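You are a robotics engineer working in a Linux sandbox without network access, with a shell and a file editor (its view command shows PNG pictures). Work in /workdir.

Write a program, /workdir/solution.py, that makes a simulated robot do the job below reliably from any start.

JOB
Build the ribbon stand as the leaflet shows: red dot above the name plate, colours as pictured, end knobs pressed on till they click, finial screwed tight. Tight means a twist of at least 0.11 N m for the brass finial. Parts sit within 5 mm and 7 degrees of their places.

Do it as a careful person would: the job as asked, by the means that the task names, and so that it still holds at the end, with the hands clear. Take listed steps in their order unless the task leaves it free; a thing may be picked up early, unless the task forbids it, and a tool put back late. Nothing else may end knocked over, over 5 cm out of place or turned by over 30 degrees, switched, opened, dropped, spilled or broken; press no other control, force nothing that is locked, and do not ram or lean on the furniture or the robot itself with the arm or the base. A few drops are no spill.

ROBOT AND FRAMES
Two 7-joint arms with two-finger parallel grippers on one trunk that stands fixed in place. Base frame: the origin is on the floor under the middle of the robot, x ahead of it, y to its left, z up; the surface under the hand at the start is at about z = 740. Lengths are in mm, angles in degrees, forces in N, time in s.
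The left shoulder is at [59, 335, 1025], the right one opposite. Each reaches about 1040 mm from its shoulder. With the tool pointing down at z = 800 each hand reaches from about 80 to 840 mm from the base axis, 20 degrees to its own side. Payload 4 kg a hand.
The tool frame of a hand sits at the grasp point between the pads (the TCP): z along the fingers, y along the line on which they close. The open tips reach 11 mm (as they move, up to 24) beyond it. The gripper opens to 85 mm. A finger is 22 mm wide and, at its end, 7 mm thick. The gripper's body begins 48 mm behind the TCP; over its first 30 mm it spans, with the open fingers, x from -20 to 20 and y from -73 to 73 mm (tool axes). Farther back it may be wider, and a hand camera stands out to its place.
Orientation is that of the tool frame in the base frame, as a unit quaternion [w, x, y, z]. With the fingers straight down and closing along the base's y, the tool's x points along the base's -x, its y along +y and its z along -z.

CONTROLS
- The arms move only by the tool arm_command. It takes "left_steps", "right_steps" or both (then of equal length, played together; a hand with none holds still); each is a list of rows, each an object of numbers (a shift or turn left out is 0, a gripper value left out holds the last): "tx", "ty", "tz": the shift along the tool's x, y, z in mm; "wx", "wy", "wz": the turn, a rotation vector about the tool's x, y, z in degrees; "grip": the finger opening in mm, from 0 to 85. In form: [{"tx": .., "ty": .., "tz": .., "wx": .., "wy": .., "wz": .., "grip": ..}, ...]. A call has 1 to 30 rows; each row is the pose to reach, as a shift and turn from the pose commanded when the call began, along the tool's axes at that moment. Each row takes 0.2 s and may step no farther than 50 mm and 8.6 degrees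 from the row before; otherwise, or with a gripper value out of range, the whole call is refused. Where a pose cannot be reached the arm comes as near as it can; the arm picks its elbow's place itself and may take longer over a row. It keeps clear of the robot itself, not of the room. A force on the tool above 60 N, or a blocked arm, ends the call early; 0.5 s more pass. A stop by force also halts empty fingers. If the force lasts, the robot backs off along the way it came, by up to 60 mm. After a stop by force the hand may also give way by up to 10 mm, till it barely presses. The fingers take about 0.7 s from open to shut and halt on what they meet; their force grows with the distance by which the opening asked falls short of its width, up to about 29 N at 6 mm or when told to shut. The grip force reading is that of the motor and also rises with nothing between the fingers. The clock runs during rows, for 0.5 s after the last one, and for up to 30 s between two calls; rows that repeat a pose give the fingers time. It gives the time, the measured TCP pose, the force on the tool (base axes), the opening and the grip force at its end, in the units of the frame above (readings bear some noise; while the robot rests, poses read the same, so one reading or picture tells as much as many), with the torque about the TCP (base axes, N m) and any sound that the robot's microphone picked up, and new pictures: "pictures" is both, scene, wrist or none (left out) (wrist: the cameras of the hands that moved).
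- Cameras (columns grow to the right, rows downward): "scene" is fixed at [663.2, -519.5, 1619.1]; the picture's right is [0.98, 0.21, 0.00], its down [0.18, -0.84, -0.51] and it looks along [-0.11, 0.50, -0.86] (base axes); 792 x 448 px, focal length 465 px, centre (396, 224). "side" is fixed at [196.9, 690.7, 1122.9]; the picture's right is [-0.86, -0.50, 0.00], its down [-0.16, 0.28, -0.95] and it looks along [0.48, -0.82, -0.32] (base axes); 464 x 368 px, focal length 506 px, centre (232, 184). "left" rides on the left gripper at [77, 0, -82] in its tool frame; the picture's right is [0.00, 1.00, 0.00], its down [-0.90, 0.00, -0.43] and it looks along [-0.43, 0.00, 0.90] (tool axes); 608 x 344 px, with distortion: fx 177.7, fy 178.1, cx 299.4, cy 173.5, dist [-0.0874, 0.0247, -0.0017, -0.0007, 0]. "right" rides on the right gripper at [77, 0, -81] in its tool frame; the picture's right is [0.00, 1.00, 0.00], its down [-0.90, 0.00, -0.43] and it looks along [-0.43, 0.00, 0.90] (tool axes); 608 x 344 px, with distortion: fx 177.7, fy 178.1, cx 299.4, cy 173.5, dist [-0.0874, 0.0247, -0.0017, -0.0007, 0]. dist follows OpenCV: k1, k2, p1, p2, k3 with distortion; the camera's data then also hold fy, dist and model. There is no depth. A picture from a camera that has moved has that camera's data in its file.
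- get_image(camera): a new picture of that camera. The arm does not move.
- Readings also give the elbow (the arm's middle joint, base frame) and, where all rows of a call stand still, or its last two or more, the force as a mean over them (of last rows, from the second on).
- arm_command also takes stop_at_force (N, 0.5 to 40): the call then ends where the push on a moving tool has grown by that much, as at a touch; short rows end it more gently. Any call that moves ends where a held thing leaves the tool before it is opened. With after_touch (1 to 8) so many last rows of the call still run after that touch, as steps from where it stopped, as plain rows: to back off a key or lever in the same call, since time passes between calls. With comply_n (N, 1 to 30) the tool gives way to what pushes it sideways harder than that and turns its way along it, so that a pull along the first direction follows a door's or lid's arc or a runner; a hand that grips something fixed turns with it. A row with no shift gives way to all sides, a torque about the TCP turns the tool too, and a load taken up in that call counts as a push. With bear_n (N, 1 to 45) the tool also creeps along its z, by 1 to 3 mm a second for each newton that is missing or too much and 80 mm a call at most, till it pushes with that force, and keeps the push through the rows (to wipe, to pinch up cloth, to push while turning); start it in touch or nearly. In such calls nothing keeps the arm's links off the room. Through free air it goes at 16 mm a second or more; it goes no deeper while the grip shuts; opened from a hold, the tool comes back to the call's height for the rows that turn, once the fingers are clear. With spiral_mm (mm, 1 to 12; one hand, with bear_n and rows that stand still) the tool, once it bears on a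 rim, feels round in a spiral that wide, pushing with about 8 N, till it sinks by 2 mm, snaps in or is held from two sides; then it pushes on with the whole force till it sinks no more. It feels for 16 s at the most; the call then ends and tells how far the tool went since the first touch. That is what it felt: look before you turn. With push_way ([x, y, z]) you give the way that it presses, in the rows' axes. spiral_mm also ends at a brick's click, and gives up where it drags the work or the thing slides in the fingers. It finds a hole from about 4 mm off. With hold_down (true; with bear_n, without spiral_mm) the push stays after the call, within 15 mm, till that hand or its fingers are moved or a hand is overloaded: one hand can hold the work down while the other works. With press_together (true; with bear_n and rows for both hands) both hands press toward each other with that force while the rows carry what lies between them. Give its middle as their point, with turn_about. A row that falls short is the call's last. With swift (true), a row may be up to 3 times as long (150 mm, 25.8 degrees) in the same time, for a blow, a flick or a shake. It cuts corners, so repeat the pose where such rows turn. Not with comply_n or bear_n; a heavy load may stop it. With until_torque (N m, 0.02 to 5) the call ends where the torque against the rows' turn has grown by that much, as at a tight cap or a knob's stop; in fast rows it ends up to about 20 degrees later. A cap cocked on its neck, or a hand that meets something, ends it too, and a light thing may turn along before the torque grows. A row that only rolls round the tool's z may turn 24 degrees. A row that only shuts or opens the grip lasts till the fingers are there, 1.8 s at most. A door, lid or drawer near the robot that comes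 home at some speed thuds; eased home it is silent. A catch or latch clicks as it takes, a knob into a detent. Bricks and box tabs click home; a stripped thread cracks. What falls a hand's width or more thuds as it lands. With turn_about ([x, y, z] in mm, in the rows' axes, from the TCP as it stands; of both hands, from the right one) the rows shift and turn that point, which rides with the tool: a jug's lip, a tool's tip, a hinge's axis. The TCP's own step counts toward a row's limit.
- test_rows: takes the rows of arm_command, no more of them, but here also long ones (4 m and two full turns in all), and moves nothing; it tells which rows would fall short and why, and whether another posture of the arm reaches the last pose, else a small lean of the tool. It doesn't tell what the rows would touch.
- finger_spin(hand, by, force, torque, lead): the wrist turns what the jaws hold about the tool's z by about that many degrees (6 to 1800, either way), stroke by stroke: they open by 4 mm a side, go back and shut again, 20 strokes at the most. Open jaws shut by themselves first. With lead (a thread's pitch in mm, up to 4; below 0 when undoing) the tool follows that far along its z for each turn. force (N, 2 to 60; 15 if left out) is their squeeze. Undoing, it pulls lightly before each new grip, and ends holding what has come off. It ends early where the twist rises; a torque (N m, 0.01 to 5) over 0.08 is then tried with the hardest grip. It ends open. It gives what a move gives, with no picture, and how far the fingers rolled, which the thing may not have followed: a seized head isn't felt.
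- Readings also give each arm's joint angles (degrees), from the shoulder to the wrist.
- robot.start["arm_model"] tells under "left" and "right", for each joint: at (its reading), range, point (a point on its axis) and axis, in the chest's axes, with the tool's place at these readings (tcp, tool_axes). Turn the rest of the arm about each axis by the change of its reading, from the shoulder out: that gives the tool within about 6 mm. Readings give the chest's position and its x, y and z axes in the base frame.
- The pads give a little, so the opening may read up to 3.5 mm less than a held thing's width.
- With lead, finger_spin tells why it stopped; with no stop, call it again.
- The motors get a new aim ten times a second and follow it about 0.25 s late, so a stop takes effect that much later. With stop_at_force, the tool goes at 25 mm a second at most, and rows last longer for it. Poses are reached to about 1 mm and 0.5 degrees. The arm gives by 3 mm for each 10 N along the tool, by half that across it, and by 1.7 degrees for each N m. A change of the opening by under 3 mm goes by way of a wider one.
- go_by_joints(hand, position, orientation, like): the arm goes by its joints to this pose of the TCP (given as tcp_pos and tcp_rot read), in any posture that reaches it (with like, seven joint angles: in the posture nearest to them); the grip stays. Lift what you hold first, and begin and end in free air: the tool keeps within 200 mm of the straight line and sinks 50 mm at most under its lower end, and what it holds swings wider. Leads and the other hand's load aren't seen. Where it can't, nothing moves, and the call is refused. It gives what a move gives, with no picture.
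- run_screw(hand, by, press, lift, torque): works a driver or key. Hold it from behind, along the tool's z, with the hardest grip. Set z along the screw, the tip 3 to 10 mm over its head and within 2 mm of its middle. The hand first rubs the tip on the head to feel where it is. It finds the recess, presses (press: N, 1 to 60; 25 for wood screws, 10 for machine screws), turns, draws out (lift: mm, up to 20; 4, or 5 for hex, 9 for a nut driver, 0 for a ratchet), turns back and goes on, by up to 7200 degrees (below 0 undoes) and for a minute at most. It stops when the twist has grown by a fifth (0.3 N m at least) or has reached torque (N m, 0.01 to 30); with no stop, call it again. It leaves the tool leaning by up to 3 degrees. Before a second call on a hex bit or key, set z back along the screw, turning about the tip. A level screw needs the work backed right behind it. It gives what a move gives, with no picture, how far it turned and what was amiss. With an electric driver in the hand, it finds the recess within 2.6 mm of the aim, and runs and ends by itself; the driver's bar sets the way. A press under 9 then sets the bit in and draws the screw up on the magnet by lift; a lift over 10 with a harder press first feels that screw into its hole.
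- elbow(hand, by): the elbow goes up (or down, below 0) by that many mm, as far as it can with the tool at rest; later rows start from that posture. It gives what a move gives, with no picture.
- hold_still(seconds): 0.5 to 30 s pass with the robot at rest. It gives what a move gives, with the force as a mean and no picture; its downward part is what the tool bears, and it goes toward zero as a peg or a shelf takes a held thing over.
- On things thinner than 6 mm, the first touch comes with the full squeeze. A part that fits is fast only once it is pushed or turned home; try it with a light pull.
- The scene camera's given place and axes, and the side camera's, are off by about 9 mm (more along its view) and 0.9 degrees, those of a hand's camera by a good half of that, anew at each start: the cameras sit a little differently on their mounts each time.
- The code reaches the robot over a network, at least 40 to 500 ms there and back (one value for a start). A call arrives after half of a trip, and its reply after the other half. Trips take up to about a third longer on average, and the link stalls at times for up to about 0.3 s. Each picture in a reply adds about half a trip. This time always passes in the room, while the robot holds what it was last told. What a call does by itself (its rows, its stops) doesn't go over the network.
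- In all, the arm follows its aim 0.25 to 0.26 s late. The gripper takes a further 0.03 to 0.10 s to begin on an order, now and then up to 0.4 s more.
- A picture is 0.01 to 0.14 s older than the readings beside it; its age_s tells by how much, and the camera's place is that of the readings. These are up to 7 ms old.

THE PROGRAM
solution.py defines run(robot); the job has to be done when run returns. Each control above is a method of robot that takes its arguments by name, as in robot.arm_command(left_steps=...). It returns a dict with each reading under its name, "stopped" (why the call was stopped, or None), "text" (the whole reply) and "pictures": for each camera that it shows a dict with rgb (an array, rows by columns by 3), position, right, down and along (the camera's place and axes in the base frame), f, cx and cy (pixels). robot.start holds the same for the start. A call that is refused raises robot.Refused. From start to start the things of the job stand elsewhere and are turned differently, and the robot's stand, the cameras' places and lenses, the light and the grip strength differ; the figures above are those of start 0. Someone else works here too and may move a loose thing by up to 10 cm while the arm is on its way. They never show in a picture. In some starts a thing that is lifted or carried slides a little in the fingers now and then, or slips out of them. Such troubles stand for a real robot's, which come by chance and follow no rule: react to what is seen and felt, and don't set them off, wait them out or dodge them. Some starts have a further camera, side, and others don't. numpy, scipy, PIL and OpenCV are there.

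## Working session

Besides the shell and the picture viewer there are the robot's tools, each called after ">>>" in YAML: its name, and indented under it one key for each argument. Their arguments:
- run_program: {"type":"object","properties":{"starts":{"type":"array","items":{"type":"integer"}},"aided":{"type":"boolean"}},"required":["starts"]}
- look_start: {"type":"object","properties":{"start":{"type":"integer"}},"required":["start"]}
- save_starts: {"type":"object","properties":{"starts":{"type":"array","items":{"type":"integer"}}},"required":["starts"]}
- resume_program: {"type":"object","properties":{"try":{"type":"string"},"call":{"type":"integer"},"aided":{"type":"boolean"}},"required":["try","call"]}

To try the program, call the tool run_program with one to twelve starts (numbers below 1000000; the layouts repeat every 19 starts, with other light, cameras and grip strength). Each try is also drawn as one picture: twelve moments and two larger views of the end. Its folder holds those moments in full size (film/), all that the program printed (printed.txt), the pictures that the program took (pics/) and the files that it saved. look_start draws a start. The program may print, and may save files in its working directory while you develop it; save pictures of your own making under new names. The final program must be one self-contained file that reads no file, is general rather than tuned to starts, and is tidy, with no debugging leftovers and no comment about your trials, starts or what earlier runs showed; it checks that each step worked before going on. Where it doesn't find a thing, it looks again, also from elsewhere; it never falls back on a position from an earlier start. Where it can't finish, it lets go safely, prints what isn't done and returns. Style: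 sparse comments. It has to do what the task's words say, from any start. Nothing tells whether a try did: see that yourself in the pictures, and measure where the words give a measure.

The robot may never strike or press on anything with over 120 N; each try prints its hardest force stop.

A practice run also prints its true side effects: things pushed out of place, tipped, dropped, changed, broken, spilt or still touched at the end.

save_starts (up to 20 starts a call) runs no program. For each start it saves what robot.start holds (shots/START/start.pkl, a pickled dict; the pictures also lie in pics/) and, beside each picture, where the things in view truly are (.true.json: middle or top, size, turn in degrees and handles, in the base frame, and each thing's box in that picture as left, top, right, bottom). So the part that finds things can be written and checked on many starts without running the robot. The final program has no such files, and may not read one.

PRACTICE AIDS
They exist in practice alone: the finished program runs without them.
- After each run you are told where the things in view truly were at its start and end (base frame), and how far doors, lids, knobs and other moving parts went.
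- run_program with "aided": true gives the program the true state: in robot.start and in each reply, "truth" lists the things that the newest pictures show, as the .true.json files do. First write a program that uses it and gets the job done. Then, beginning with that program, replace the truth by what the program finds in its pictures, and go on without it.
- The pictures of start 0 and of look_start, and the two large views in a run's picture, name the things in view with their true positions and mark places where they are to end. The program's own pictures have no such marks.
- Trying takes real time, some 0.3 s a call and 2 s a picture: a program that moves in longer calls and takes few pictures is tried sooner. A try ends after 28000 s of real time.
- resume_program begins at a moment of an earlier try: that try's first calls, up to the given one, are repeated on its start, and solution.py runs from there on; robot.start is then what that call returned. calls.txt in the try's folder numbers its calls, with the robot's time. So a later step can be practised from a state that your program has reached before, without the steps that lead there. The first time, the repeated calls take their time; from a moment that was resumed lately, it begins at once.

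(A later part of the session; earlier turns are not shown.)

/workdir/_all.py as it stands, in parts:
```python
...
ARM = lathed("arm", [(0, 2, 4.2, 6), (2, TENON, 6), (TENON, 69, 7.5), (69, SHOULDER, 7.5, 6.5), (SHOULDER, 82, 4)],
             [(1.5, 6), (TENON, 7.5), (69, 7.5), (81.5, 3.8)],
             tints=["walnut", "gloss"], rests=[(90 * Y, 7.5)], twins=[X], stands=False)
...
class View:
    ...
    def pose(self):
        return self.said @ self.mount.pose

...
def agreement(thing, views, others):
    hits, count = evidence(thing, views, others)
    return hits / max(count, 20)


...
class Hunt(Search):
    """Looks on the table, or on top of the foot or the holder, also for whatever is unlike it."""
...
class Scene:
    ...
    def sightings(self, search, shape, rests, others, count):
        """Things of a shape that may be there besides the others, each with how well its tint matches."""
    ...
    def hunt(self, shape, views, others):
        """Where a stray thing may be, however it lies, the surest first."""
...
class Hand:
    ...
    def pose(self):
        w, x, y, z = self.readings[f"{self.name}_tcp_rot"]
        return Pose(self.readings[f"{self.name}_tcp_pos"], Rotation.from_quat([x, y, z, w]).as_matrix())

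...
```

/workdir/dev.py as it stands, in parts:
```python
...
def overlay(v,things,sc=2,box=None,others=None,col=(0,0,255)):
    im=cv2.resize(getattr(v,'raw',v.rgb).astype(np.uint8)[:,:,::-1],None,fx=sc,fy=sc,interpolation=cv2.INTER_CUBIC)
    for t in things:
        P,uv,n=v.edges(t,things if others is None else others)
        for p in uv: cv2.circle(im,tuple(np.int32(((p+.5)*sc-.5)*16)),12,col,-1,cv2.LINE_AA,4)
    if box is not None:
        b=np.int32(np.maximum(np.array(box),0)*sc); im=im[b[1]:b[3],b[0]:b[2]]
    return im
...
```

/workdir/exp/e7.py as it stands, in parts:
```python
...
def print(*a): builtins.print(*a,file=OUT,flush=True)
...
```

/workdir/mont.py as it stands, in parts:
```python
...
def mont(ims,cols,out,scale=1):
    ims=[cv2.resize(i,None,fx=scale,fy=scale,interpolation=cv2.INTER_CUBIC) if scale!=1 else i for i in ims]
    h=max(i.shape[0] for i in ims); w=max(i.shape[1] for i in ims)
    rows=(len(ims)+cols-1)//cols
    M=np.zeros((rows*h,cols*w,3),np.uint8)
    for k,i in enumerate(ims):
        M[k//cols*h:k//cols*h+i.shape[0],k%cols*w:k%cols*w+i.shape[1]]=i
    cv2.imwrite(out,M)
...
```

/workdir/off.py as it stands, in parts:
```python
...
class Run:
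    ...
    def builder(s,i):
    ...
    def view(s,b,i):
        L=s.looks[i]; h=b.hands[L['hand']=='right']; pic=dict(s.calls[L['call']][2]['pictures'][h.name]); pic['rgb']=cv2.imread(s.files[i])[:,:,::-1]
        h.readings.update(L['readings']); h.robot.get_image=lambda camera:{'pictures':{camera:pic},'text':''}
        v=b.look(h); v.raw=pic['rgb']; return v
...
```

```bash
cd /workdir && W=150 sh lg.sh 023_start139 'REFIND|TROUBLE|confirm arm' 200 500; sed -n '1,149p;207,307p' src/d_find.py
```

```text
288 TROUBLE the arm slipped out of the fingers
328 REFIND arm True [790.6 317.5 746.8] [-0.2 -1. 0. ] 
328 TROUBLE no hand can bring it
342 TROUBLE no hand can bring it
357 TROUBLE no hand can bring it
372 TROUBLE no hand can bring it
388 TROUBLE no hand can bring it
404 TROUBLE no hand can bring it
419 TROUBLE no hand can bring it
def resting(thing):
    """The freedoms of a thing that stands or lies somewhere."""
    if abs(thing.pose.axis[2]) > 0.99:
        return freedoms((X, Y), () if thing.shape.round else (Z,))
    return np.hstack([freedoms((X, Y), (Z,)), freedoms((Z,), (unit(np.cross(Z, thing.pose.axis)),), 1.0, 3)])


def likeliest(options, views, others, reaches):
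    for option in options:
        fit([([option], resting(option))], views, others, reaches)
    return max(options, key=lambda option: merit(option, views, others))


def ground(points, others):
    """The height above the table of whatever low thing is at these places."""
    heights = np.arange(0, 50, 2.0)
    probes = (points * (1, 1, 0))[..., None, :] + (TABLE + heights)[:, None] * Z
    return np.max([heights * (other.distance(probes) < 0.5) for other in others] + [0 * probes[..., 0]], (0, -1))


def propped(thing, others):
    """A lying thing as it would rest on what is under it."""
    marks = np.linspace(-0.5, 0.5, 12) * thing.shape.length
    heights = ground(thing.middle + marks[:, None] * thing.pose.axis, others)
    lines = [np.polyfit(marks[[i, j]], heights[[i, j]], 1) for i in range(6) for j in range(6, 12)]
    slope, height = max(lines, key=lambda line: line[1])
    tilt = turn(np.degrees(np.arctan(slope)) * cross(thing.pose.axis, Z))
    return thing.at(thing.pose.turned(tilt, thing.middle).shifted(height * Z))


def settle(seed, rests, views, others):
    """Of the ways in which a thing can lie at the seed's place, the one that the views bear out best."""
    def placed(pose):
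        return seed.at(pose.shifted(across(seed.middle - seed.at(pose).middle, Z)))

    shape = seed.shape
    if shape in (SPOOL, KNOB, FINIAL):
        poses = [Pose(R=turn(yaw * Z)) @ rest for rest in rests
                 for yaw in ([0] if abs(rest.axis[2]) > 0.9 else range(0, 180, 30))]
    elif seed.upright:
        poses = [seed.pose @ Pose(R=turn(yaw * Z)) for yaw in {POST: (0, 45, 90, 135), FOOT: (0, 180)}.get(shape, [0])]
    else:
        poses = [Pose(R=turn((heading(seed.pose.axis) - heading(rest.axis)) * Z)) @ rest for rest in rests
                 if rest.axis[2] < 0.9]
    level = list(map(placed, poses))
    options = [thing.at(thing.pose.shifted(ground(seed.middle, others) * Z)) for thing in level]
    if shape in (ARM, POST) and not seed.upright:
        options += [propped(thing, others) for thing in level]
        options += [thing.at(thing.pose.shifted(ground(thing.balls[:, :3], others).max() * Z)) for thing in level]
    if len(rests) > 1 and any(other.distance(seed.middle) < shape.bulk for other in others):
        options += [placed(Pose(R=turn(yaw * Z)) @ lean) for lean in shape.leans for yaw in range(0, 360, 45)]
    best = likeliest(options, best_views(seed, views, others, 5), others,
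                     (5, 3, 2, 1.5) if shape.bulk < 30 else (8, 5, 3, 2, 1.5))
    twins = [best.at(best.pose @ twin) for twin in [Pose()] + shape.twins]
    twins = [twin for twin in twins if twin.pose.axis[2] > min(rest.axis[2] for rest in rests) - 0.5]
    return likeliest(twins, best_views(best, views, others, 8), others, (4, 3, 2, 1.5))


def best_views(thing, views, others, count):
    def worth(view):
        points = thing.pose.out(thing.shape.edges[::9, :3])
        return view.shows(points, [o for o in others if o is not thing]).mean() / norm(thing.middle - view.pose.p)
    return sorted(views, key=worth, reverse=True)[:count]


class Search:
    """Looks for things by laying the views over each other at several heights above a floor."""
    CELL, HEIGHTS = 4.0, (5, 13, 27, 90, 170)

    def __init__(self, views, screens=(), low=(160, -860), high=(1140, 860), floor=0.0):
        self.views, self.screens, self.floor, self.layers = views, list(screens), floor, {}
        self.xs, self.ys = (np.arange(low[k], high[k], self.CELL) for k in (0, 1))
        self.cells = grid(self.xs, self.ys, [TABLE]).reshape(len(self.xs), -1, 3)
        self.region = np.full(self.cells.shape[:2], True)

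    def lay(self, view, height):
        cells = grid(self.xs[::3], self.ys[::3], [TABLE + self.floor + height])
        coarse = np.c_[view.project(cells), view.shows(cells, self.screens)].reshape(len(self.xs[::3]), -1, 3)
        fine = cv2.warpAffine(np.float32(coarse), 3.0 * np.eye(2, 3), (len(self.ys), len(self.xs)))
        return fine[..., :2].copy(), np.float32(fine[..., 2] > 0.999)

    def picture(self, view, tints):
        return view.likeness(tints)

    def layer(self, height, tints):
        if height not in self.layers:
            self.layers[height] = [self.lay(view, height) for view in self.views]
        total, weight = 0, 0.5
        for view, (pixels, shown) in zip(self.views, self.layers[height]):
            total = total + shown * cv2.remap(self.picture(view, tints), pixels, None, cv2.INTER_LINEAR)
            weight = weight + shown
        return total / weight

    def table(self):
        patches, count = ndimage.label(ndimage.binary_opening(self.layer(0, ["table"]) > 0.35, iterations=2))
        if not count:
            raise Trouble("the table is not to be seen")
        top = patches == 1 + np.bincount(patches.ravel())[1:].argmax()
        return Table(*cv2.minAreaRect(np.float32(self.cells[top][:, :2])))

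    def response(self, thing, layers):
        """How well each cell, taken as the thing's place, has its tint inside and another around."""
        span = self.CELL * np.arange(-np.ceil((thing.shape.bulk + 16) / self.CELL), 1)
        span = np.r_[span, -span[-2::-1]]
        cuts = {h: (thing.distance(grid(span, span, [TABLE + h])) < 0).reshape(len(span), -1) for h in layers}
        away = self.CELL * ndimage.distance_transform_edt(~np.any(list(cuts.values()), 0))
        around = (away > 6) & (away < 18)
        total = sum(cv2.filter2D(layers[h], -1, np.float32(cut - around * cut.sum() / around.sum()))
                    for h, cut in cuts.items() if cut.any())
        return total / np.sum(list(cuts.values()))

    def seeds(self, shape, rests, allowed, count):
        """The likeliest poses of a shape, each with how well its tint matches."""
        yaws = range(-140, -39, 4) if shape is LEAFLET else range(0, 180, 12)
        poses = [Pose(R=turn(yaw * Z)) @ rest for rest in rests
                 for yaw in ([0] if shape.round and abs(rest.axis[2]) > 0.9 else yaws)]
        if shape is LEAFLET:
            layers = {5: (self.layer(5, ["paper"]) - self.layer(5, ["table"])) / 2}
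        else:
            layers = {h: self.layer(h, shape.tints) for h in self.HEIGHTS if h < max(shape.length, 28)}
        responses = np.array([self.response(Thing(shape, pose), layers) for pose in poses])
        best = responses.max(0)
        peaks = np.argwhere((best == ndimage.maximum_filter(best, 7)) & (best > 0.08) & allowed)
        peaks = sorted(map(tuple, peaks), key=lambda cell: -best[cell])[:count]
        return [(best[i, j], Thing(shape, poses[responses[:, i, j].argmax()].shifted(self.cells[i, j] * (1, 1, 0))))
                for i, j in peaks]


class Hunt(Search):
    """Looks on the table, or on top of the foot or the holder, also for whatever is unlike it."""

    def __init__(self, views, screens, table, base=None):
        if base:
            slab = base.shape.solids[0]
            super().__init__(views, screens, base.pose.p - 200, base.pose.p + 200, 2 * slab.half[2])
            self.region = slab.distance(base.pose.into(self.cells + 5 * Z)) < 0
        else:
            super().__init__(views, screens, *table.bounds)
            self.region = table.inside(self.cells) > 0
        self.spots, self.unlike = self.cells[self.region][::7] + (self.floor + 1) * Z, {}

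    def picture(self, view, tints):
        if view not in self.unlike:
            spots = self.spots[view.shows(self.spots, self.screens)]
            usual = np.median(sample(view.tint, view.project(spots)), 0) if len(spots) else np.zeros(3)
            self.unlike[view] = 1 - view.nearness(usual, (0.09, 0.1, 0.6))
        return self.unlike[view] * (0.12 + 0.88 * view.likeness(tints))


            self.missing.append(rider)

    def confirm(self, thing, free, views, reaches=(5, 3, 2, 1.5)):
        """Refits a thing with its riders; if they are not there, leaves them and says so."""
        things = self.riders(thing)
        before = [rider.pose for rider in things]
        fit([(things, free)], views, self.things, reaches)
        hits, count = np.sum([evidence(rider, views, self.things) for rider in things], 0)
        if hits > 0.33 * max(count, 20):
            return True
        for rider, pose in zip(things, before):
            rider.pose = pose
        return False

    def gone(self, thing, views):
        """Whether the views show a thing's place well, and no such thing there."""
        trial, others = thing.at(thing.pose), self.besides(thing)
        fit([([trial], freedoms((X, Y, Z), (), 2))], views, others, (3, 2, 1.5))
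        hits, count = evidence(trial, views, others)
        return count > 50 and hits < 0.2 * count

    def balance(self, view):
        spots = self.table.spots(20, 20)
        view.balance(spots[view.shows(spots, self.things)])

    @staticmethod
    def arms_in(holder):
        return [Thing(ARM, holder.pose @ hole, host=holder) for hole in HOLES]

    def sightings(self, search, shape, rests, others, count):
        """Things of a shape that may be there besides the others, each with how well its tint matches."""
        allowed = search.region & (self.table.inside(search.cells) > (80 if shape is LEAFLET else 0))
        for other in others:
            near = norm(search.cells - other.middle) < other.shape.bulk + 40
            allowed[near] &= other.distance(search.cells[near] + (search.floor + 5) * Z) > 3
        return [(tint, settle(seed, rests, search.views, others))
                for tint, seed in search.seeds(shape, rests, allowed, count)]

    @staticmethod
    def surest(sightings, views, others, least):
        rated = [(agreement(thing, best_views(thing, views, others, 5), others), tint, thing)
                 for tint, thing in sightings]
        found = []
        for edges, tint, thing in sorted(rated, key=lambda rating: -rating[0] * rating[1]):
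            if edges > least and not any(thing.cuts(other) for other in found + others if other is not thing.host):
                found.append(thing)
        return found

    def hunt(self, shape, views, others):
        """Where a stray thing may be, however it lies, the surest first."""
        bases = [other for other in others if other.shape in (FOOT, HOLDER) and shape.radius < 50]
        sightings = []
        for base in [None] + bases:
            search = Hunt(views, others, self.table, base)
            sightings += self.sightings(search, shape, shape.rests, others, 3 if base else 6)
        if shape is ARM:
            sightings += [(0.3, arm) for arm in self.arms_in(self.one(HOLDER))]
        return self.surest(sightings, views, others, 0.25 if shape.round else 0.38)

    def take_stock(self, views):
        """Finds the whole kit, and from it how the hands' cameras sit."""
        mounts = list({view.mount: None for view in views})
        search = Search(views)
        on_table = search.table().inside(search.cells) > 10
        marks = [thing for shape, count in ((KNOB, 4), (SPOOL, 3), (HOLDER, 1), (FOOT, 1))
                 for _, thing in search.seeds(shape, shape.rests[:1], on_table, count)]
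        fit([([thing], resting(thing)) for thing in marks], views, (), (7, 5, 3, 2), mounts)
        search = Search(views)
        self.table, self.things = search.table(), []
        for shape, count in self.KIT:
            sightings = self.sightings(search, shape, shape.rests[:1], self.things, 2 * count + 1)
            found = self.surest(sightings, views, self.things, 0.38)[:count]
            if len(found) < count:
                raise Trouble(f"a {shape.name} is not to be seen")
            self.things += found
            if shape in (LEAFLET, POST):
                search = Search(views, self.things, *self.table.bounds)
            if shape is HOLDER:
                self.things += self.arms_in(found[0])
        marks = [thing for thing in self.things if thing.shape in (SPOOL, KNOB, HOLDER, POST)]
        fit([([thing], resting(thing)) for thing in marks], views, self.things, (2, 1.5, 1.5), mounts)
        for thing in self.besides(*marks):
            fit([([thing], resting(thing))], views, self.things, (2, 1.5))
        self.name_colours(views)

    def ribbon(self, spool, views):
        """How much a spool's ribbon looks like each of the leaflet's colours."""
        points = spool.pose.out(np.vstack([ring((0, 0, z), 25.8)[:, :3] for z in (8, 15, 22)]))
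        total = np.full(len(PEGS), 1e-3)
        for view in views:
            pixels = view.project(points[view.shows(points, self.things)])
            total += [np.sum(sample(view.likeness([colour]), pixels) ** 2) for colour, _, _ in PEGS]
        return total / total.sum()

    def name_colours(self, views):
        looks = {spool: self.ribbon(spool, views if spool in self.things else [])
                 for spool in self.things + self.missing if spool.shape is SPOOL}
        order = max(itertools.permutations(looks), key=lambda spools: sum(looks[s][k] for k, s in enumerate(spools)))
        for spool, (colour, _, _) in zip(order, PEGS):
            spool.colour = colour
```

```bash
cd /workdir && cat > t.py <<'EOF'
from off import *
R=Run('023_start139')
ids=[i for i,L in enumerate(R.looks) if 288<L['n']<=328]
print([(i,R.looks[i]['n']) for i in ids])
b=R.builder(ids[0]); V=[R.view(b,j) for j in ids]; S=b.scene
F=S.hunt(ARM,V[:4],S.things)
for f in F: print(f.middle,f.pose.axis,agreement(f,V[:4],S.things),[ '%.2f'%agreement(f,V[k:k+3],S.things) for k in range(4,len(V),3)])
H=Hunt(V[:4],S.things,S.table)
for t,f in S.sightings(H,ARM,ARM.rests,S.things,6): print('%.2f'%t,f.middle,f.pose.axis,'%.2f'%agreement(f,V[:4],S.things))
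ims=[overlay(v,F,1,None,S.things) for v in V[:4]+V[-6::3]]
mont(ims,2,'v/a.png')
EOF
python3 t.py
```

```text
[(54, 294), (55, 297), (56, 302), (57, 305), (58, 310), (59, 315), (60, 319), (61, 323), (62, 326), (63, 328)]
[546.39  13.23 759.07] [-0.08  1.    0.03] 0.43845043 ['0.37', '0.39']
[784.27 317.08 759.48] [ 0.32  0.93 -0.16] 0.64268523 ['0.00', '0.17']
[ 522.99 -582.72  744.89] [ 1.   -0.03  0.02] 0.3881579 ['0.00', '0.00']
[448.37 272.95 777.56] [0.06 0.99 0.09] 0.32836297 ['0.05', '0.00']
0.18 [435.31 240.01 747.48] [0.99 0.11 0.  ] 0.81
0.17 [784.27 317.08 759.48] [ 0.32  0.93 -0.16] 0.64
0.15 [595.72 206.24 747.28] [-1.    0.06  0.02] 0.07
0.14 [ 449.33 -198.8   747.43] [-0.98 -0.2   0.  ] 0.15
0.11 [ 522.99 -582.72  744.89] [ 1.   -0.03  0.02] 0.39
0.11 [368.82 273.24 747.5 ] [-0.12  0.99  0.  ] 0.00
```

View /workdir/v/a.png

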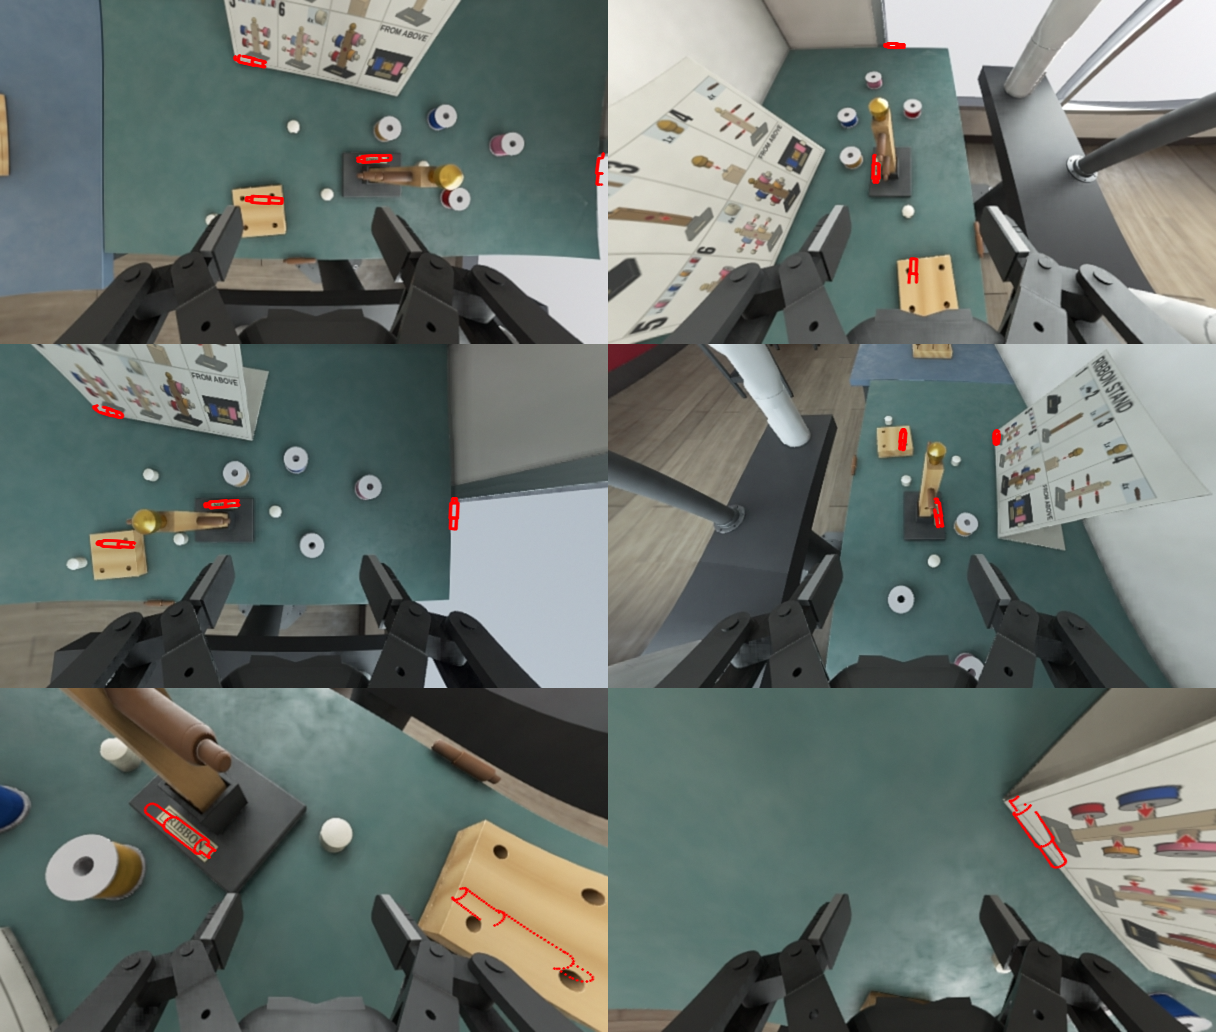

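```bash
cd /workdir && grep -n -A5 "def cuts" src/*.py | cut -d- -f3-; cat hunt.py; cat r.sh; sh r.sh hunt.py 2>&1 | tail -20 | cut -c1-200
```

```text
src/b_shapes.py:86:    def cuts(self, other):
        return other.distance(self.middle) < 3 or np.mean(other.distance(self.balls[:, :3]) < -5) > 0.1

    def hides(self, eye, points, grow):
        way, bulk = self.middle - eye, self.shape.bulk + max(grow, 0)
        hidden = (unit(points - eye) @ way) ** 2 > way @ way - bulk ** 2
from lost import *
k=int(sys.argv[1]); ok=0
for n,(name,b,sh,V,C,T) in enumerate(cases('016,017')):
    if n%2!=k or not T or '016_start4:' in name: continue
    S=b.scene; out=[]; good=False
    for f in S.hunt(sh,V,S.things)[:3]:
        a=agreement(f,best_views(f,V,S.things,5),S.things)
        t=min(T,key=lambda t:norm(f.middle-t['centre'])); e=norm(f.middle-t['centre'])
        out.append(('T%.0f '%e if e<15 else 'f')+'%.2f'%a)
        close=[v for v in C if norm(v.pose.p-f.middle)<390 and v.shows(f.middle[None],(),60)[0]][:3]
        if e<15 and sh.round and close and not f.host:
            g=settle(f,sh.rests,close+V,S.things); a=agreement(g,close,S.things); e=norm(g.middle-t['centre']); tl=angle(g.pose.axis,Z); de=min(abs(tl-t['tilt']),abs(180-tl-t['tilt']) if sh is SPOOL else 999)
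            out.append('-> %.1f tilt %.0f ag %.2f/%d'%(e,tl,a,len(close))); good|=e<2.5 and de<6 and a>.55
        else: good|=e<5
    if not good: print(name[4:],sh.name,len(V),[(list(map(int,t['centre'])),t['tilt']) for t in T],*out,flush=True)
    ok+=good
print('ok',ok)
export OMP_NUM_THREADS=1; (python3 $1 0 > o0 2>&1 & sleep 1; python3 $1 1 > o1 2>&1; wait); cat o0 o1
start10:171 arm 10 [([523, 290, 778], 90)] T2 0.48 -> 4.9 tilt 92 ag 0.46/3 f0.39 f0.34
ok 38
ok 39
```

```bash
cd /workdir && cp -r src exp/src023 2>/dev/null; ls; wc -l src/*; cat build.sh; cat r.sh; cat t.py
```

```text
_all.py
ag.py
all.txt
build.sh
cover.py
dev.py
devwrap.py
ed.py
el.py
el2.py
el3.py
el4.py
el5.py
ev.py
exp
geo.py
hold.py
hunt.py
kn.py
last.py
lg.sh
lost.py
m9.pkl
mock.py
mont.py
o.txt
o0
o1
off.py
pics
push.py
r.sh
runs
scenes.pkl
shots
slips.py
solution.py
src
start0
stock.py
t.py
t2.py
tl.py
txt.py
v
  230 src/a_core.py
  134 src/b_shapes.py
  185 src/c_view.py
  320 src/d_find.py
  199 src/e_arm.py
  265 src/f_plan.py
  236 src/g_handle.py
  341 src/h_job.py
 1910 total
cd /workdir
cat src/*.py > solution.py
[ "$1" = dev ] && sed "s/^_DROP = 0/_DROP = ${2:-0}/" devwrap.py >> solution.py
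python3 -c "import solution" && wc -l solution.py
export OMP_NUM_THREADS=1; (python3 $1 0 > o0 2>&1 & sleep 1; python3 $1 1 > o1 2>&1; wait); cat o0 o1
from off import *
R=Run('023_start139')
ids=[i for i,L in enumerate(R.looks) if 288<L['n']<=328]
print([(i,R.looks[i]['n']) for i in ids])
b=R.builder(ids[0]); V=[R.view(b,j) for j in ids]; S=b.scene
F=S.hunt(ARM,V[:4],S.things)
for f in F: print(f.middle,f.pose.axis,agreement(f,V[:4],S.things),[ '%.2f'%agreement(f,V[k:k+3],S.things) for k in range(4,len(V),3)])
H=Hunt(V[:4],S.things,S.table)
for t,f in S.sightings(H,ARM,ARM.rests,S.things,6): print('%.2f'%t,f.middle,f.pose.axis,'%.2f'%agreement(f,V[:4],S.things))
ims=[overlay(v,F,1,None,S.things) for v in V[:4]+V[-6::3]]
mont(ims,2,'v/a.png')
```

```bash
cd /workdir && cat src/d_find.py
```

```text
def resting(thing):
    """The freedoms of a thing that stands or lies somewhere."""
    if abs(thing.pose.axis[2]) > 0.99:
        return freedoms((X, Y), () if thing.shape.round else (Z,))
    return np.hstack([freedoms((X, Y), (Z,)), freedoms((Z,), (unit(np.cross(Z, thing.pose.axis)),), 1.0, 3)])


def likeliest(options, views, others, reaches):
    for option in options:
        fit([([option], resting(option))], views, others, reaches)
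    return max(options, key=lambda option: merit(option, views, others))


def ground(points, others):
    """The height above the table of whatever low thing is at these places."""
    heights = np.arange(0, 50, 2.0)
    probes = (points * (1, 1, 0))[..., None, :] + (TABLE + heights)[:, None] * Z
    return np.max([heights * (other.distance(probes) < 0.5) for other in others] + [0 * probes[..., 0]], (0, -1))


def propped(thing, others):
    """A lying thing as it would rest on what is under it."""
    marks = np.linspace(-0.5, 0.5, 12) * thing.shape.length
    heights = ground(thing.middle + marks[:, None] * thing.pose.axis, others)
    lines = [np.polyfit(marks[[i, j]], heights[[i, j]], 1) for i in range(6) for j in range(6, 12)]
    slope, height = max(lines, key=lambda line: line[1])
    tilt = turn(np.degrees(np.arctan(slope)) * cross(thing.pose.axis, Z))
    return thing.at(thing.pose.turned(tilt, thing.middle).shifted(height * Z))


def settle(seed, rests, views, others):
    """Of the ways in which a thing can lie at the seed's place, the one that the views bear out best."""
    def placed(pose):
        return seed.at(pose.shifted(across(seed.middle - seed.at(pose).middle, Z)))

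    shape = seed.shape
    if shape in (SPOOL, KNOB, FINIAL):
        poses = [Pose(R=turn(yaw * Z)) @ rest for rest in rests
                 for yaw in ([0] if abs(rest.axis[2]) > 0.9 else range(0, 180, 30))]
    elif seed.upright:
        poses = [seed.pose @ Pose(R=turn(yaw * Z)) for yaw in {POST: (0, 45, 90, 135), FOOT: (0, 180)}.get(shape, [0])]
    else:
        poses = [Pose(R=turn((heading(seed.pose.axis) - heading(rest.axis)) * Z)) @ rest for rest in rests
                 if rest.axis[2] < 0.9]
    level = list(map(placed, poses))
    options = [thing.at(thing.pose.shifted(ground(seed.middle, others) * Z)) for thing in level]
    if shape in (ARM, POST) and not seed.upright:
        options += [propped(thing, others) for thing in level]
        options += [thing.at(thing.pose.shifted(ground(thing.balls[:, :3], others).max() * Z)) for thing in level]
    if len(rests) > 1 and any(other.distance(seed.middle) < shape.bulk for other in others):
        options += [placed(Pose(R=turn(yaw * Z)) @ lean) for lean in shape.leans for yaw in range(0, 360, 45)]
    best = likeliest(options, best_views(seed, views, others, 5), others,
                     (5, 3, 2, 1.5) if shape.bulk < 30 else (8, 5, 3, 2, 1.5))
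    twins = [best.at(best.pose @ twin) for twin in [Pose()] + shape.twins]
    twins = [twin for twin in twins if twin.pose.axis[2] > min(rest.axis[2] for rest in rests) - 0.5]
    return likeliest(twins, best_views(best, views, others, 8), others, (4, 3, 2, 1.5))


def best_views(thing, views, others, count):
    def worth(view):
        points = thing.pose.out(thing.shape.edges[::9, :3])
        return view.shows(points, [o for o in others if o is not thing]).mean() / norm(thing.middle - view.pose.p)
    return sorted(views, key=worth, reverse=True)[:count]


class Search:
    """Looks for things by laying the views over each other at several heights above a floor."""
    CELL, HEIGHTS = 4.0, (5, 13, 27, 90, 170)

    def __init__(self, views, screens=(), low=(160, -860), high=(1140, 860), floor=0.0):
        self.views, self.screens, self.floor, self.layers = views, list(screens), floor, {}
        self.xs, self.ys = (np.arange(low[k], high[k], self.CELL) for k in (0, 1))
        self.cells = grid(self.xs, self.ys, [TABLE]).reshape(len(self.xs), -1, 3)
        self.region = np.full(self.cells.shape[:2], True)

    def lay(self, view, height):
        cells = grid(self.xs[::3], self.ys[::3], [TABLE + self.floor + height])
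        coarse = np.c_[view.project(cells), view.shows(cells, self.screens)].reshape(len(self.xs[::3]), -1, 3)
        fine = cv2.warpAffine(np.float32(coarse), 3.0 * np.eye(2, 3), (len(self.ys), len(self.xs)))
        return fine[..., :2].copy(), np.float32(fine[..., 2] > 0.999)

    def picture(self, view, tints):
        return view.likeness(tints)

    def layer(self, height, tints):
        if height not in self.layers:
            self.layers[height] = [self.lay(view, height) for view in self.views]
        total, weight = 0, 0.5
        for view, (pixels, shown) in zip(self.views, self.layers[height]):
            total = total + shown * cv2.remap(self.picture(view, tints), pixels, None, cv2.INTER_LINEAR)
            weight = weight + shown
        return total / weight

    def table(self):
        patches, count = ndimage.label(ndimage.binary_opening(self.layer(0, ["table"]) > 0.35, iterations=2))
        if not count:
            raise Trouble("the table is not to be seen")
        top = patches == 1 + np.bincount(patches.ravel())[1:].argmax()
        return Table(*cv2.minAreaRect(np.float32(self.cells[top][:, :2])))

    def response(self, thing, layers):
        """How well each cell, taken as the thing's place, has its tint inside and another around."""
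        span = self.CELL * np.arange(-np.ceil((thing.shape.bulk + 16) / self.CELL), 1)
        span = np.r_[span, -span[-2::-1]]
        cuts = {h: (thing.distance(grid(span, span, [TABLE + h])) < 0).reshape(len(span), -1) for h in layers}
        away = self.CELL * ndimage.distance_transform_edt(~np.any(list(cuts.values()), 0))
        around = (away > 6) & (away < 18)
        total = sum(cv2.filter2D(layers[h], -1, np.float32(cut - around * cut.sum() / around.sum()))
                    for h, cut in cuts.items() if cut.any())
        return total / np.sum(list(cuts.values()))

    def seeds(self, shape, rests, allowed, count):
        """The likeliest poses of a shape, each with how well its tint matches."""
        yaws = range(-140, -39, 4) if shape is LEAFLET else range(0, 180, 12)
        poses = [Pose(R=turn(yaw * Z)) @ rest for rest in rests
                 for yaw in ([0] if shape.round and abs(rest.axis[2]) > 0.9 else yaws)]
        if shape is LEAFLET:
            layers = {5: (self.layer(5, ["paper"]) - self.layer(5, ["table"])) / 2}
        else:
            layers = {h: self.layer(h, shape.tints) for h in self.HEIGHTS if h < max(shape.length, 28)}
        responses = np.array([self.response(Thing(shape, pose), layers) for pose in poses])
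        best = responses.max(0)
        peaks = np.argwhere((best == ndimage.maximum_filter(best, 7)) & (best > 0.08) & allowed)
        peaks = sorted(map(tuple, peaks), key=lambda cell: -best[cell])[:count]
        return [(best[i, j], Thing(shape, poses[responses[:, i, j].argmax()].shifted(self.cells[i, j] * (1, 1, 0))))
                for i, j in peaks]


class Hunt(Search):
    """Looks on the table, or on top of the foot or the holder, also for whatever is unlike it."""

    def __init__(self, views, screens, table, base=None):
        if base:
            slab = base.shape.solids[0]
            super().__init__(views, screens, base.pose.p - 200, base.pose.p + 200, 2 * slab.half[2])
            self.region = slab.distance(base.pose.into(self.cells + 5 * Z)) < 0
        else:
            super().__init__(views, screens, *table.bounds)
            self.region = table.inside(self.cells) > 0
        self.spots, self.unlike = self.cells[self.region][::7] + (self.floor + 1) * Z, {}

    def picture(self, view, tints):
        if view not in self.unlike:
            spots = self.spots[view.shows(self.spots, self.screens)]
            usual = np.median(sample(view.tint, view.project(spots)), 0) if len(spots) else np.zeros(3)
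            self.unlike[view] = 1 - view.nearness(usual, (0.09, 0.1, 0.6))
        return self.unlike[view] * (0.12 + 0.88 * view.likeness(tints))


class Table:
    def __init__(self, middle, size, yaw):
        if abs(wrap(yaw, 180)) > 45:
            size = size[::-1]
        self.pose, self.half = Pose((*middle, TABLE), turn(wrap(yaw, 90) * Z)), vec(*size) / 2

    @property
    def bounds(self):
        reach = np.abs(self.pose.R[:2, :2]) @ self.half + 30
        return self.pose.p[:2] - reach, self.pose.p[:2] + reach

    def inside(self, points):
        """How far within the table's edge the points are."""
        return (self.half - np.abs(self.pose.into(points)[..., :2])).min(-1)

    def room(self, points):
        """How far the points are from what stands behind and beside the table."""
        local = self.pose.into(points)
        return np.minimum(self.half[0] - local[..., 0], self.half[1] - np.abs(local[..., 1]))

    def spots(self, step, margin):
        xs, ys = (np.arange(margin - half, half - margin, step) for half in self.half)
        return self.pose.out(grid(xs, ys, [0]))


class Scene:
    """Where everything is."""
    KIT = ((LEAFLET, 1), (HOLDER, 1), (POST, 1), (FOOT, 1), (SPOOL, 4), (KNOB, 4), (FINIAL, 1))

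    def __init__(self):
        self.table, self.things, self.missing = Table((520, 0), (280, 1040), 0), [], []

    def all(self, shape):
        return [thing for thing in self.things if thing.shape is shape]

    def one(self, shape):
        return self.all(shape)[0]

    def besides(self, *things):
        return [thing for thing in self.things if thing not in things]

    def loose(self):
        return [thing for thing in self.things if thing.host is None]

    def neighbours(self, thing):
        """The small loose parts close to a thing, the nearest first."""
        gaps = {other: thing.distance(other.balls[:, :3]).min() for other in self.loose() if other.shape.round}
        return [other for other in sorted(gaps, key=gaps.get) if other is not thing and gaps[other] < 25]

    def riders(self, thing):
        """A thing and all that it carries."""
        return [thing] + [rider for other in self.things if other.host is thing for rider in self.riders(other)]

    def lose(self, thing):
        for rider in self.riders(thing):
            rider.host = None
            self.things.remove(rider)
            self.missing.append(rider)

    def confirm(self, thing, free, views, reaches=(5, 3, 2, 1.5)):
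        """Refits a thing with its riders; if they are not there, leaves them and says so."""
        things = self.riders(thing)
        before = [rider.pose for rider in things]
        fit([(things, free)], views, self.things, reaches)
        hits, count = np.sum([evidence(rider, views, self.things) for rider in things], 0)
        if hits > 0.33 * max(count, 20):
            return True
        for rider, pose in zip(things, before):
            rider.pose = pose
        return False

    def gone(self, thing, views):
        """Whether the views show a thing's place well, and no such thing there."""
        trial, others = thing.at(thing.pose), self.besides(thing)
        fit([([trial], freedoms((X, Y, Z), (), 2))], views, others, (3, 2, 1.5))
        hits, count = evidence(trial, views, others)
        return count > 50 and hits < 0.2 * count

    def balance(self, view):
        spots = self.table.spots(20, 20)
        view.balance(spots[view.shows(spots, self.things)])

    @staticmethod
    def arms_in(holder):
        return [Thing(ARM, holder.pose @ hole, host=holder) for hole in HOLES]

    def sightings(self, search, shape, rests, others, count):
        """Things of a shape that may be there besides the others, each with how well its tint matches."""
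        allowed = search.region & (self.table.inside(search.cells) > (80 if shape is LEAFLET else 0))
        for other in others:
            near = norm(search.cells - other.middle) < other.shape.bulk + 40
            allowed[near] &= other.distance(search.cells[near] + (search.floor + 5) * Z) > 3
        return [(tint, settle(seed, rests, search.views, others))
                for tint, seed in search.seeds(shape, rests, allowed, count)]

    @staticmethod
    def surest(sightings, views, others, least):
        rated = [(agreement(thing, best_views(thing, views, others, 5), others), tint, thing)
                 for tint, thing in sightings]
        found = []
        for edges, tint, thing in sorted(rated, key=lambda rating: -rating[0] * rating[1]):
            if edges > least and not any(thing.cuts(other) for other in found + others if other is not thing.host):
                found.append(thing)
        return found

    def hunt(self, shape, views, others):
        """Where a stray thing may be, however it lies, the surest first."""
        bases = [other for other in others if other.shape in (FOOT, HOLDER) and shape.radius < 50]
        sightings = []
        for base in [None] + bases:
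            search = Hunt(views, others, self.table, base)
            sightings += self.sightings(search, shape, shape.rests, others, 3 if base else 6)
        if shape is ARM:
            sightings += [(0.3, arm) for arm in self.arms_in(self.one(HOLDER))]
        return self.surest(sightings, views, others, 0.25 if shape.round else 0.38)

    def take_stock(self, views):
        """Finds the whole kit, and from it how the hands' cameras sit."""
        mounts = list({view.mount: None for view in views})
        search = Search(views)
        on_table = search.table().inside(search.cells) > 10
        marks = [thing for shape, count in ((KNOB, 4), (SPOOL, 3), (HOLDER, 1), (FOOT, 1))
                 for _, thing in search.seeds(shape, shape.rests[:1], on_table, count)]
        fit([([thing], resting(thing)) for thing in marks], views, (), (7, 5, 3, 2), mounts)
        search = Search(views)
        self.table, self.things = search.table(), []
        for shape, count in self.KIT:
            sightings = self.sightings(search, shape, shape.rests[:1], self.things, 2 * count + 1)
            found = self.surest(sightings, views, self.things, 0.38)[:count]
            if len(found) < count:
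                raise Trouble(f"a {shape.name} is not to be seen")
            self.things += found
            if shape in (LEAFLET, POST):
                search = Search(views, self.things, *self.table.bounds)
            if shape is HOLDER:
                self.things += self.arms_in(found[0])
        marks = [thing for thing in self.things if thing.shape in (SPOOL, KNOB, HOLDER, POST)]
        fit([([thing], resting(thing)) for thing in marks], views, self.things, (2, 1.5, 1.5), mounts)
        for thing in self.besides(*marks):
            fit([([thing], resting(thing))], views, self.things, (2, 1.5))
        self.name_colours(views)

    def ribbon(self, spool, views):
        """How much a spool's ribbon looks like each of the leaflet's colours."""
        points = spool.pose.out(np.vstack([ring((0, 0, z), 25.8)[:, :3] for z in (8, 15, 22)]))
        total = np.full(len(PEGS), 1e-3)
        for view in views:
            pixels = view.project(points[view.shows(points, self.things)])
            total += [np.sum(sample(view.likeness([colour]), pixels) ** 2) for colour, _, _ in PEGS]
        return total / total.sum()

    def name_colours(self, views):
        looks = {spool: self.ribbon(spool, views if spool in self.things else [])
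                 for spool in self.things + self.missing if spool.shape is SPOOL}
        order = max(itertools.permutations(looks), key=lambda spools: sum(looks[s][k] for k, s in enumerate(spools)))
        for spool, (colour, _, _) in zip(order, PEGS):
            spool.colour = colour

    def clearance(self, balls, ignoring=()):
        """Each ball's distance from the things, the walls and the robot's shoulders."""
        points, radii = balls[:, :3], balls[:, 3]
        gaps = np.minimum(norm(np.maximum(np.abs(points) - SHOULDER_JOINT, (0, -np.inf, 0))) - 80 - radii, 60)
        if self.things:
            gaps = np.minimum(gaps, self.table.room(points) - radii)
        for thing in self.besides(*ignoring):
            near = norm(points - thing.middle) < thing.shape.bulk + radii + gaps
            if near.any():
                gaps[near] = np.minimum(gaps[near], thing.distance(points[near]) - radii[near])
        return gaps
```

```bash
cd /workdir && cat src/g_handle.py
```

```text
# ---------------------------------------------------------------- looking about and handling

class Handler:
    SURVEY = ((480, 420, 1060, 90, 20), (500, 180, 1050, 180, 25), (500, 20, 1050, 255, -10),
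              (480, 130, 1050, 10, 10), (480, 200, 1050, 90, 50))

    def __init__(self, robot):
        readings = dict(robot.start)
        self.hands = [Hand(robot, readings, name) for name in ("left", "right")]
        self.hands[0].other, self.hands[1].other = self.hands[::-1]
        self.scene = Scene()
        self.planner = Planner(self.scene, self.hands)

    def travel(self, hand, goal):
        if max(hand.pose.apart(goal)) < 4:
            return
        hand.raise_elbow()
        path = self.planner.route(hand, goal, 30) or self.planner.route(hand, goal, 12)
        if not path:
            raise Trouble(f"the {hand.name} hand has no clear way")
        while path:
            # The elbow wanders on the way, so each leg is short and ends before it could reach a wall.
            room = self.scene.table.room(np.array([hand.elbow(pose.out(WRIST)) for pose in path[:16]]))
            safe = room > ELBOW_SLACK + ELBOW_DRIFT * np.arange(len(room))
            count = max(np.argmin([*safe, False]), 6)
            hand.move(*path[:count], mm=25 if hand.load else 40)
            hand.raise_elbow()
            path = path[count:]

    def park(self, hand):
        home = hand.station(*PARK)
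        try:
            self.travel(hand, home)
        except Trouble:
            if hand.load or hand.pose.p[2] < PARK[2] - 30:
                raise
            hand.go_by_joints(home)
        if hand.wound_up:
            with contextlib.suppress(Trouble):
                hand.go_by_joints(home)

    def approach(self, hand, goal):
        """Brings a hand to its work in the usual posture, with the other hand out of the way."""
        self.park(hand.other)
        self.travel(hand, goal)
        if hand.wound_up:
            self.park(hand)
            self.travel(hand, goal)

    def look(self, hand):
        view = hand.look()
        self.scene.balance(view)
        return view

    def look_from(self, hand, pose):
        self.travel(hand, pose)
        if hand.opening < 80:
            hand.grip(85)
        return self.look(hand)

    def survey(self, stations, shift):
        views = []
        for hand in self.hands:
            self.park(hand.other)
            views += [self.look_from(hand, hand.station(*station).shifted(shift)) for station in stations]
        return views

    def close_views(self, target, sides, up):
        """Looks at a place from these sides, from about so many degrees above it."""
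        hand = self.hands[bool(target[1] < 0)]
        self.park(hand.other)
        views = []
        for side in sides:
            ways = [distance * turn((side + aside) * Z) @ vec(cos(up + higher), 0, sin(up + higher))
                    for higher, distance in ((0, 200), (15, 240), (25, 380)) for aside in (0, 25, -25)]
            pose = self.planner.vantage(hand, target, ways)
            if pose:
                views.append(self.look_from(hand, pose))
        return views

    def begin(self):
        for hand in self.hands:
            hand.shift(max(PARK[2] - hand.pose.p[2], 0) * Z, 40)
        for hand in sorted(self.hands, key=lambda hand: -abs(hand.pose.p[1])):
            hand.go_by_joints(hand.station(*PARK))
        for shift in ((0, 0, 0), (40, 0, 10), (-40, 0, 10)):
            self.scene.things = []
            try:
                return self.scene.take_stock(self.survey(self.SURVEY, shift))
            except Trouble as trouble:
                print(f"Looking again: {trouble}.")
        raise Trouble("the kit was not all found")

    def refind(self, thing, views):
        """Searches the table for a thing that is no longer where it was; tells whether it is found."""
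        scene, shape = self.scene, thing.shape
        riders = scene.riders(thing)
        others = scene.besides(*riders)
        for found in scene.hunt(shape, views, others)[:3]:
            if shape.round:
                close = self.close_views(found.middle, (100, 180, 260), 50)
                found = found if found.host else settle(found, shape.rests, close + views, others)
                if agreement(found, close or views, others) < 0.52:
                    continue
            if shape is HOLDER:
                found.pose.R = turn(wrap(heading((thing.pose.R.T @ found.pose.R)[:, 0]), 90) * Z) @ thing.pose.R
            thing.host, moved = found.host, found.pose @ thing.pose.inverse()
            for rider in riders:
                rider.pose = moved @ rider.pose
            return True
        return False

    def review(self, suspect):
        """Looks the table over and brings the scene up to date."""
        scene, views = self.scene, []
        shift = self.planner.dice.uniform((-40, -30, 20), (40, 30, 30))
        for stations in (self.SURVEY[1::3], self.SURVEY[:1] + self.SURVEY[2:4]):
            views += self.survey(stations, shift)
            strays = [thing for thing in scene.loose() if not scene.confirm(thing, resting(thing), views, (3, 2, 1.5))
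                      or (thing is suspect and thing.shape.round)]
            for thing in strays:
                if thing.shape.round and (thing is suspect or scene.gone(thing, views)):
                    scene.lose(thing)
            strays = [thing for thing in strays if not thing.shape.round and not self.refind(thing, views)]
            mixed_up = sum(thing.shape is SPOOL for thing in scene.missing) > 1
            for thing in list(scene.missing):
                if self.refind(thing, views):
                    scene.missing.remove(thing)
                    scene.things.append(thing)
            if mixed_up:
                scene.name_colours(views)
            if not strays and not scene.missing:
                return

    def check_hold(self, hand, views):
        """Sees how the part sits in the fingers, where it may have slid; tells whether it is seen."""
        x, y, z = hand.pose.R.T
        part, others = hand.load, self.scene.besides(hand.load)
        fit([([part], freedoms((x, z), (y,), 0.3, 0.4))], views, others, (2, 1.5))

        def doubt(trial):
            slid = norm(trial.middle - part.middle)
            return (1.8 if part.shape.bulk < 30 else 0.4) * slid - merit(trial, views, others)

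        for turns in ([0], [-14, 14]):
            trials = [part.at(part.pose.turned(turn(by * y), hand.pose.p).shifted(aside * x + out * z))
                      for aside, out, by in grid(range(-12, 13, 6), range(-12, 13, 6), turns)]
            for count, reaches in ((6, (7, 4, 2)), (1, (4, 3, 2, 1.5))):
                for trial in trials:
                    fit([([trial], freedoms((x, z), (y,), 3, 4))], views, others, reaches)
                trials = sorted(trials, key=doubt)[:count]
            if doubt(trials[0]) < doubt(part) - 4:
                part.pose = trials[0].pose
            if agreement(part, views, others) > 0.33:
                hand.slid += (hand.pose @ hand.hold).into(part.pose.p)[2]
                hand.hold = hand.pose.inverse() @ part.pose
                return True
        part.pose = hand.pose @ hand.hold
        return False

    def grasp(self, hand, part, grip, tool, way):
        """Goes in against the way and shuts the fingers on the part, gently if it is a light one."""
        hand.move(tool.shifted(45 * way), mm=15)
        if not hand.feel(tool, 6 if way[2] > 0.5 else 4, 4.5):
            hand.grip(grip.width - 4 if part.shape.round else 0)
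            if -2.6 < hand.opening - grip.width < 3:
                hand.load, hand.width, hand.slid, part.host = part, hand.opening, 0.0, None
                hand.hold = squared(hand.pose.inverse() @ part.pose, part.shape)
                return
            hand.grip(grip.opening)
        hand.move(tool.shifted(HOVER * way), mm=15)
        raise Lost(part, "was not between the fingers")

    def pick_up(self, move):
        hand, part, scene = move.hand, move.part, self.scene
        hand.grip(move.grip.opening)
        self.approach(hand, move.pick.shifted(HOVER * move.out))
        part.pose, body = move.start, part.host or part
        for _ in range(4):
            before, views = part.middle, [self.look(hand)]
            if not scene.confirm(body, resting(body), views):
                raise Lost(body, "is not where it was")
            if norm(part.middle - before) < 2.5:
                break
        for other in scene.loose():
            if norm(other.middle - part.middle) < 200 and scene.gone(other, views):
                raise Lost(other, "is not where it was")
        self.grasp(hand, part, move.grip, part.pose @ move.start.inverse() @ move.pick, move.out)
        tool = hand.aim
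        if hand.follow(paced([tool, tool.shifted(HOVER * move.out)], 8, 7)):
            hand.feel(tool, 10, 4.5)
            hand.let_go(move.grip.opening)
            hand.shift(HOVER * move.out)
            raise Lost(part, "could not be lifted")

    def set_down(self, hand, goal, like):
        """Puts the held part down; tells whether the place was free."""
        part = hand.load
        self.travel(hand, hand.tool_for(goal, like).shifted(HOVER * Z))
        self.check_hold(hand, [self.look(hand)])
        tool = hand.tool_for(goal, like)
        hand.move(tool.shifted(45 * Z), mm=10)
        if not hand.feel(tool.shifted(6 * Z), 8, 4.5):
            hand.feel(tool.shifted(-10 * Z), 4, 1.2)
        if part.pose.p[2] - goal.p[2] > 9:
            hand.shift(50 * Z)
            return False
        hand.let_go(hand.width + 24)
        part.pose = goal
        hand.shift(HOVER * Z)
        if not self.scene.confirm(part, resting(part), [self.look(hand)]):
            raise Lost(part, "did not stay where it was put")
        return True

    def shift_part(self, move):
        self.pick_up(move)
        if not self.set_down(move.hand, move.goal, move.put):
            raise Trouble(f"something is in the way of the {move.part}")

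    def put_aside(self, hand):
        """Sets the held part down in a free place or, failing that, on what is below it."""
        part = hand.load
        self.park(hand.other)
        tried = []
        for goal in self.planner.stopovers(part, (part.middle + (450, 150 * hand.side, 0)) / 2):
            if len(tried) < 3 and all(norm(goal.p - place) > 50 for place in tried):
                tool = self.planner.put_tool(hand, goal)
                if tool and self.set_down(hand, goal, tool):
                    return
                tried += [goal.p] * bool(tool)
        hand.feel(hand.aim.shifted((TABLE - hand.aim.p[2]) * Z), 4, 4.5)
        hand.let_go(hand.width + 24)
        hand.shift(HOVER * Z)
        raise Lost(part, "had to be put down where it was")
```

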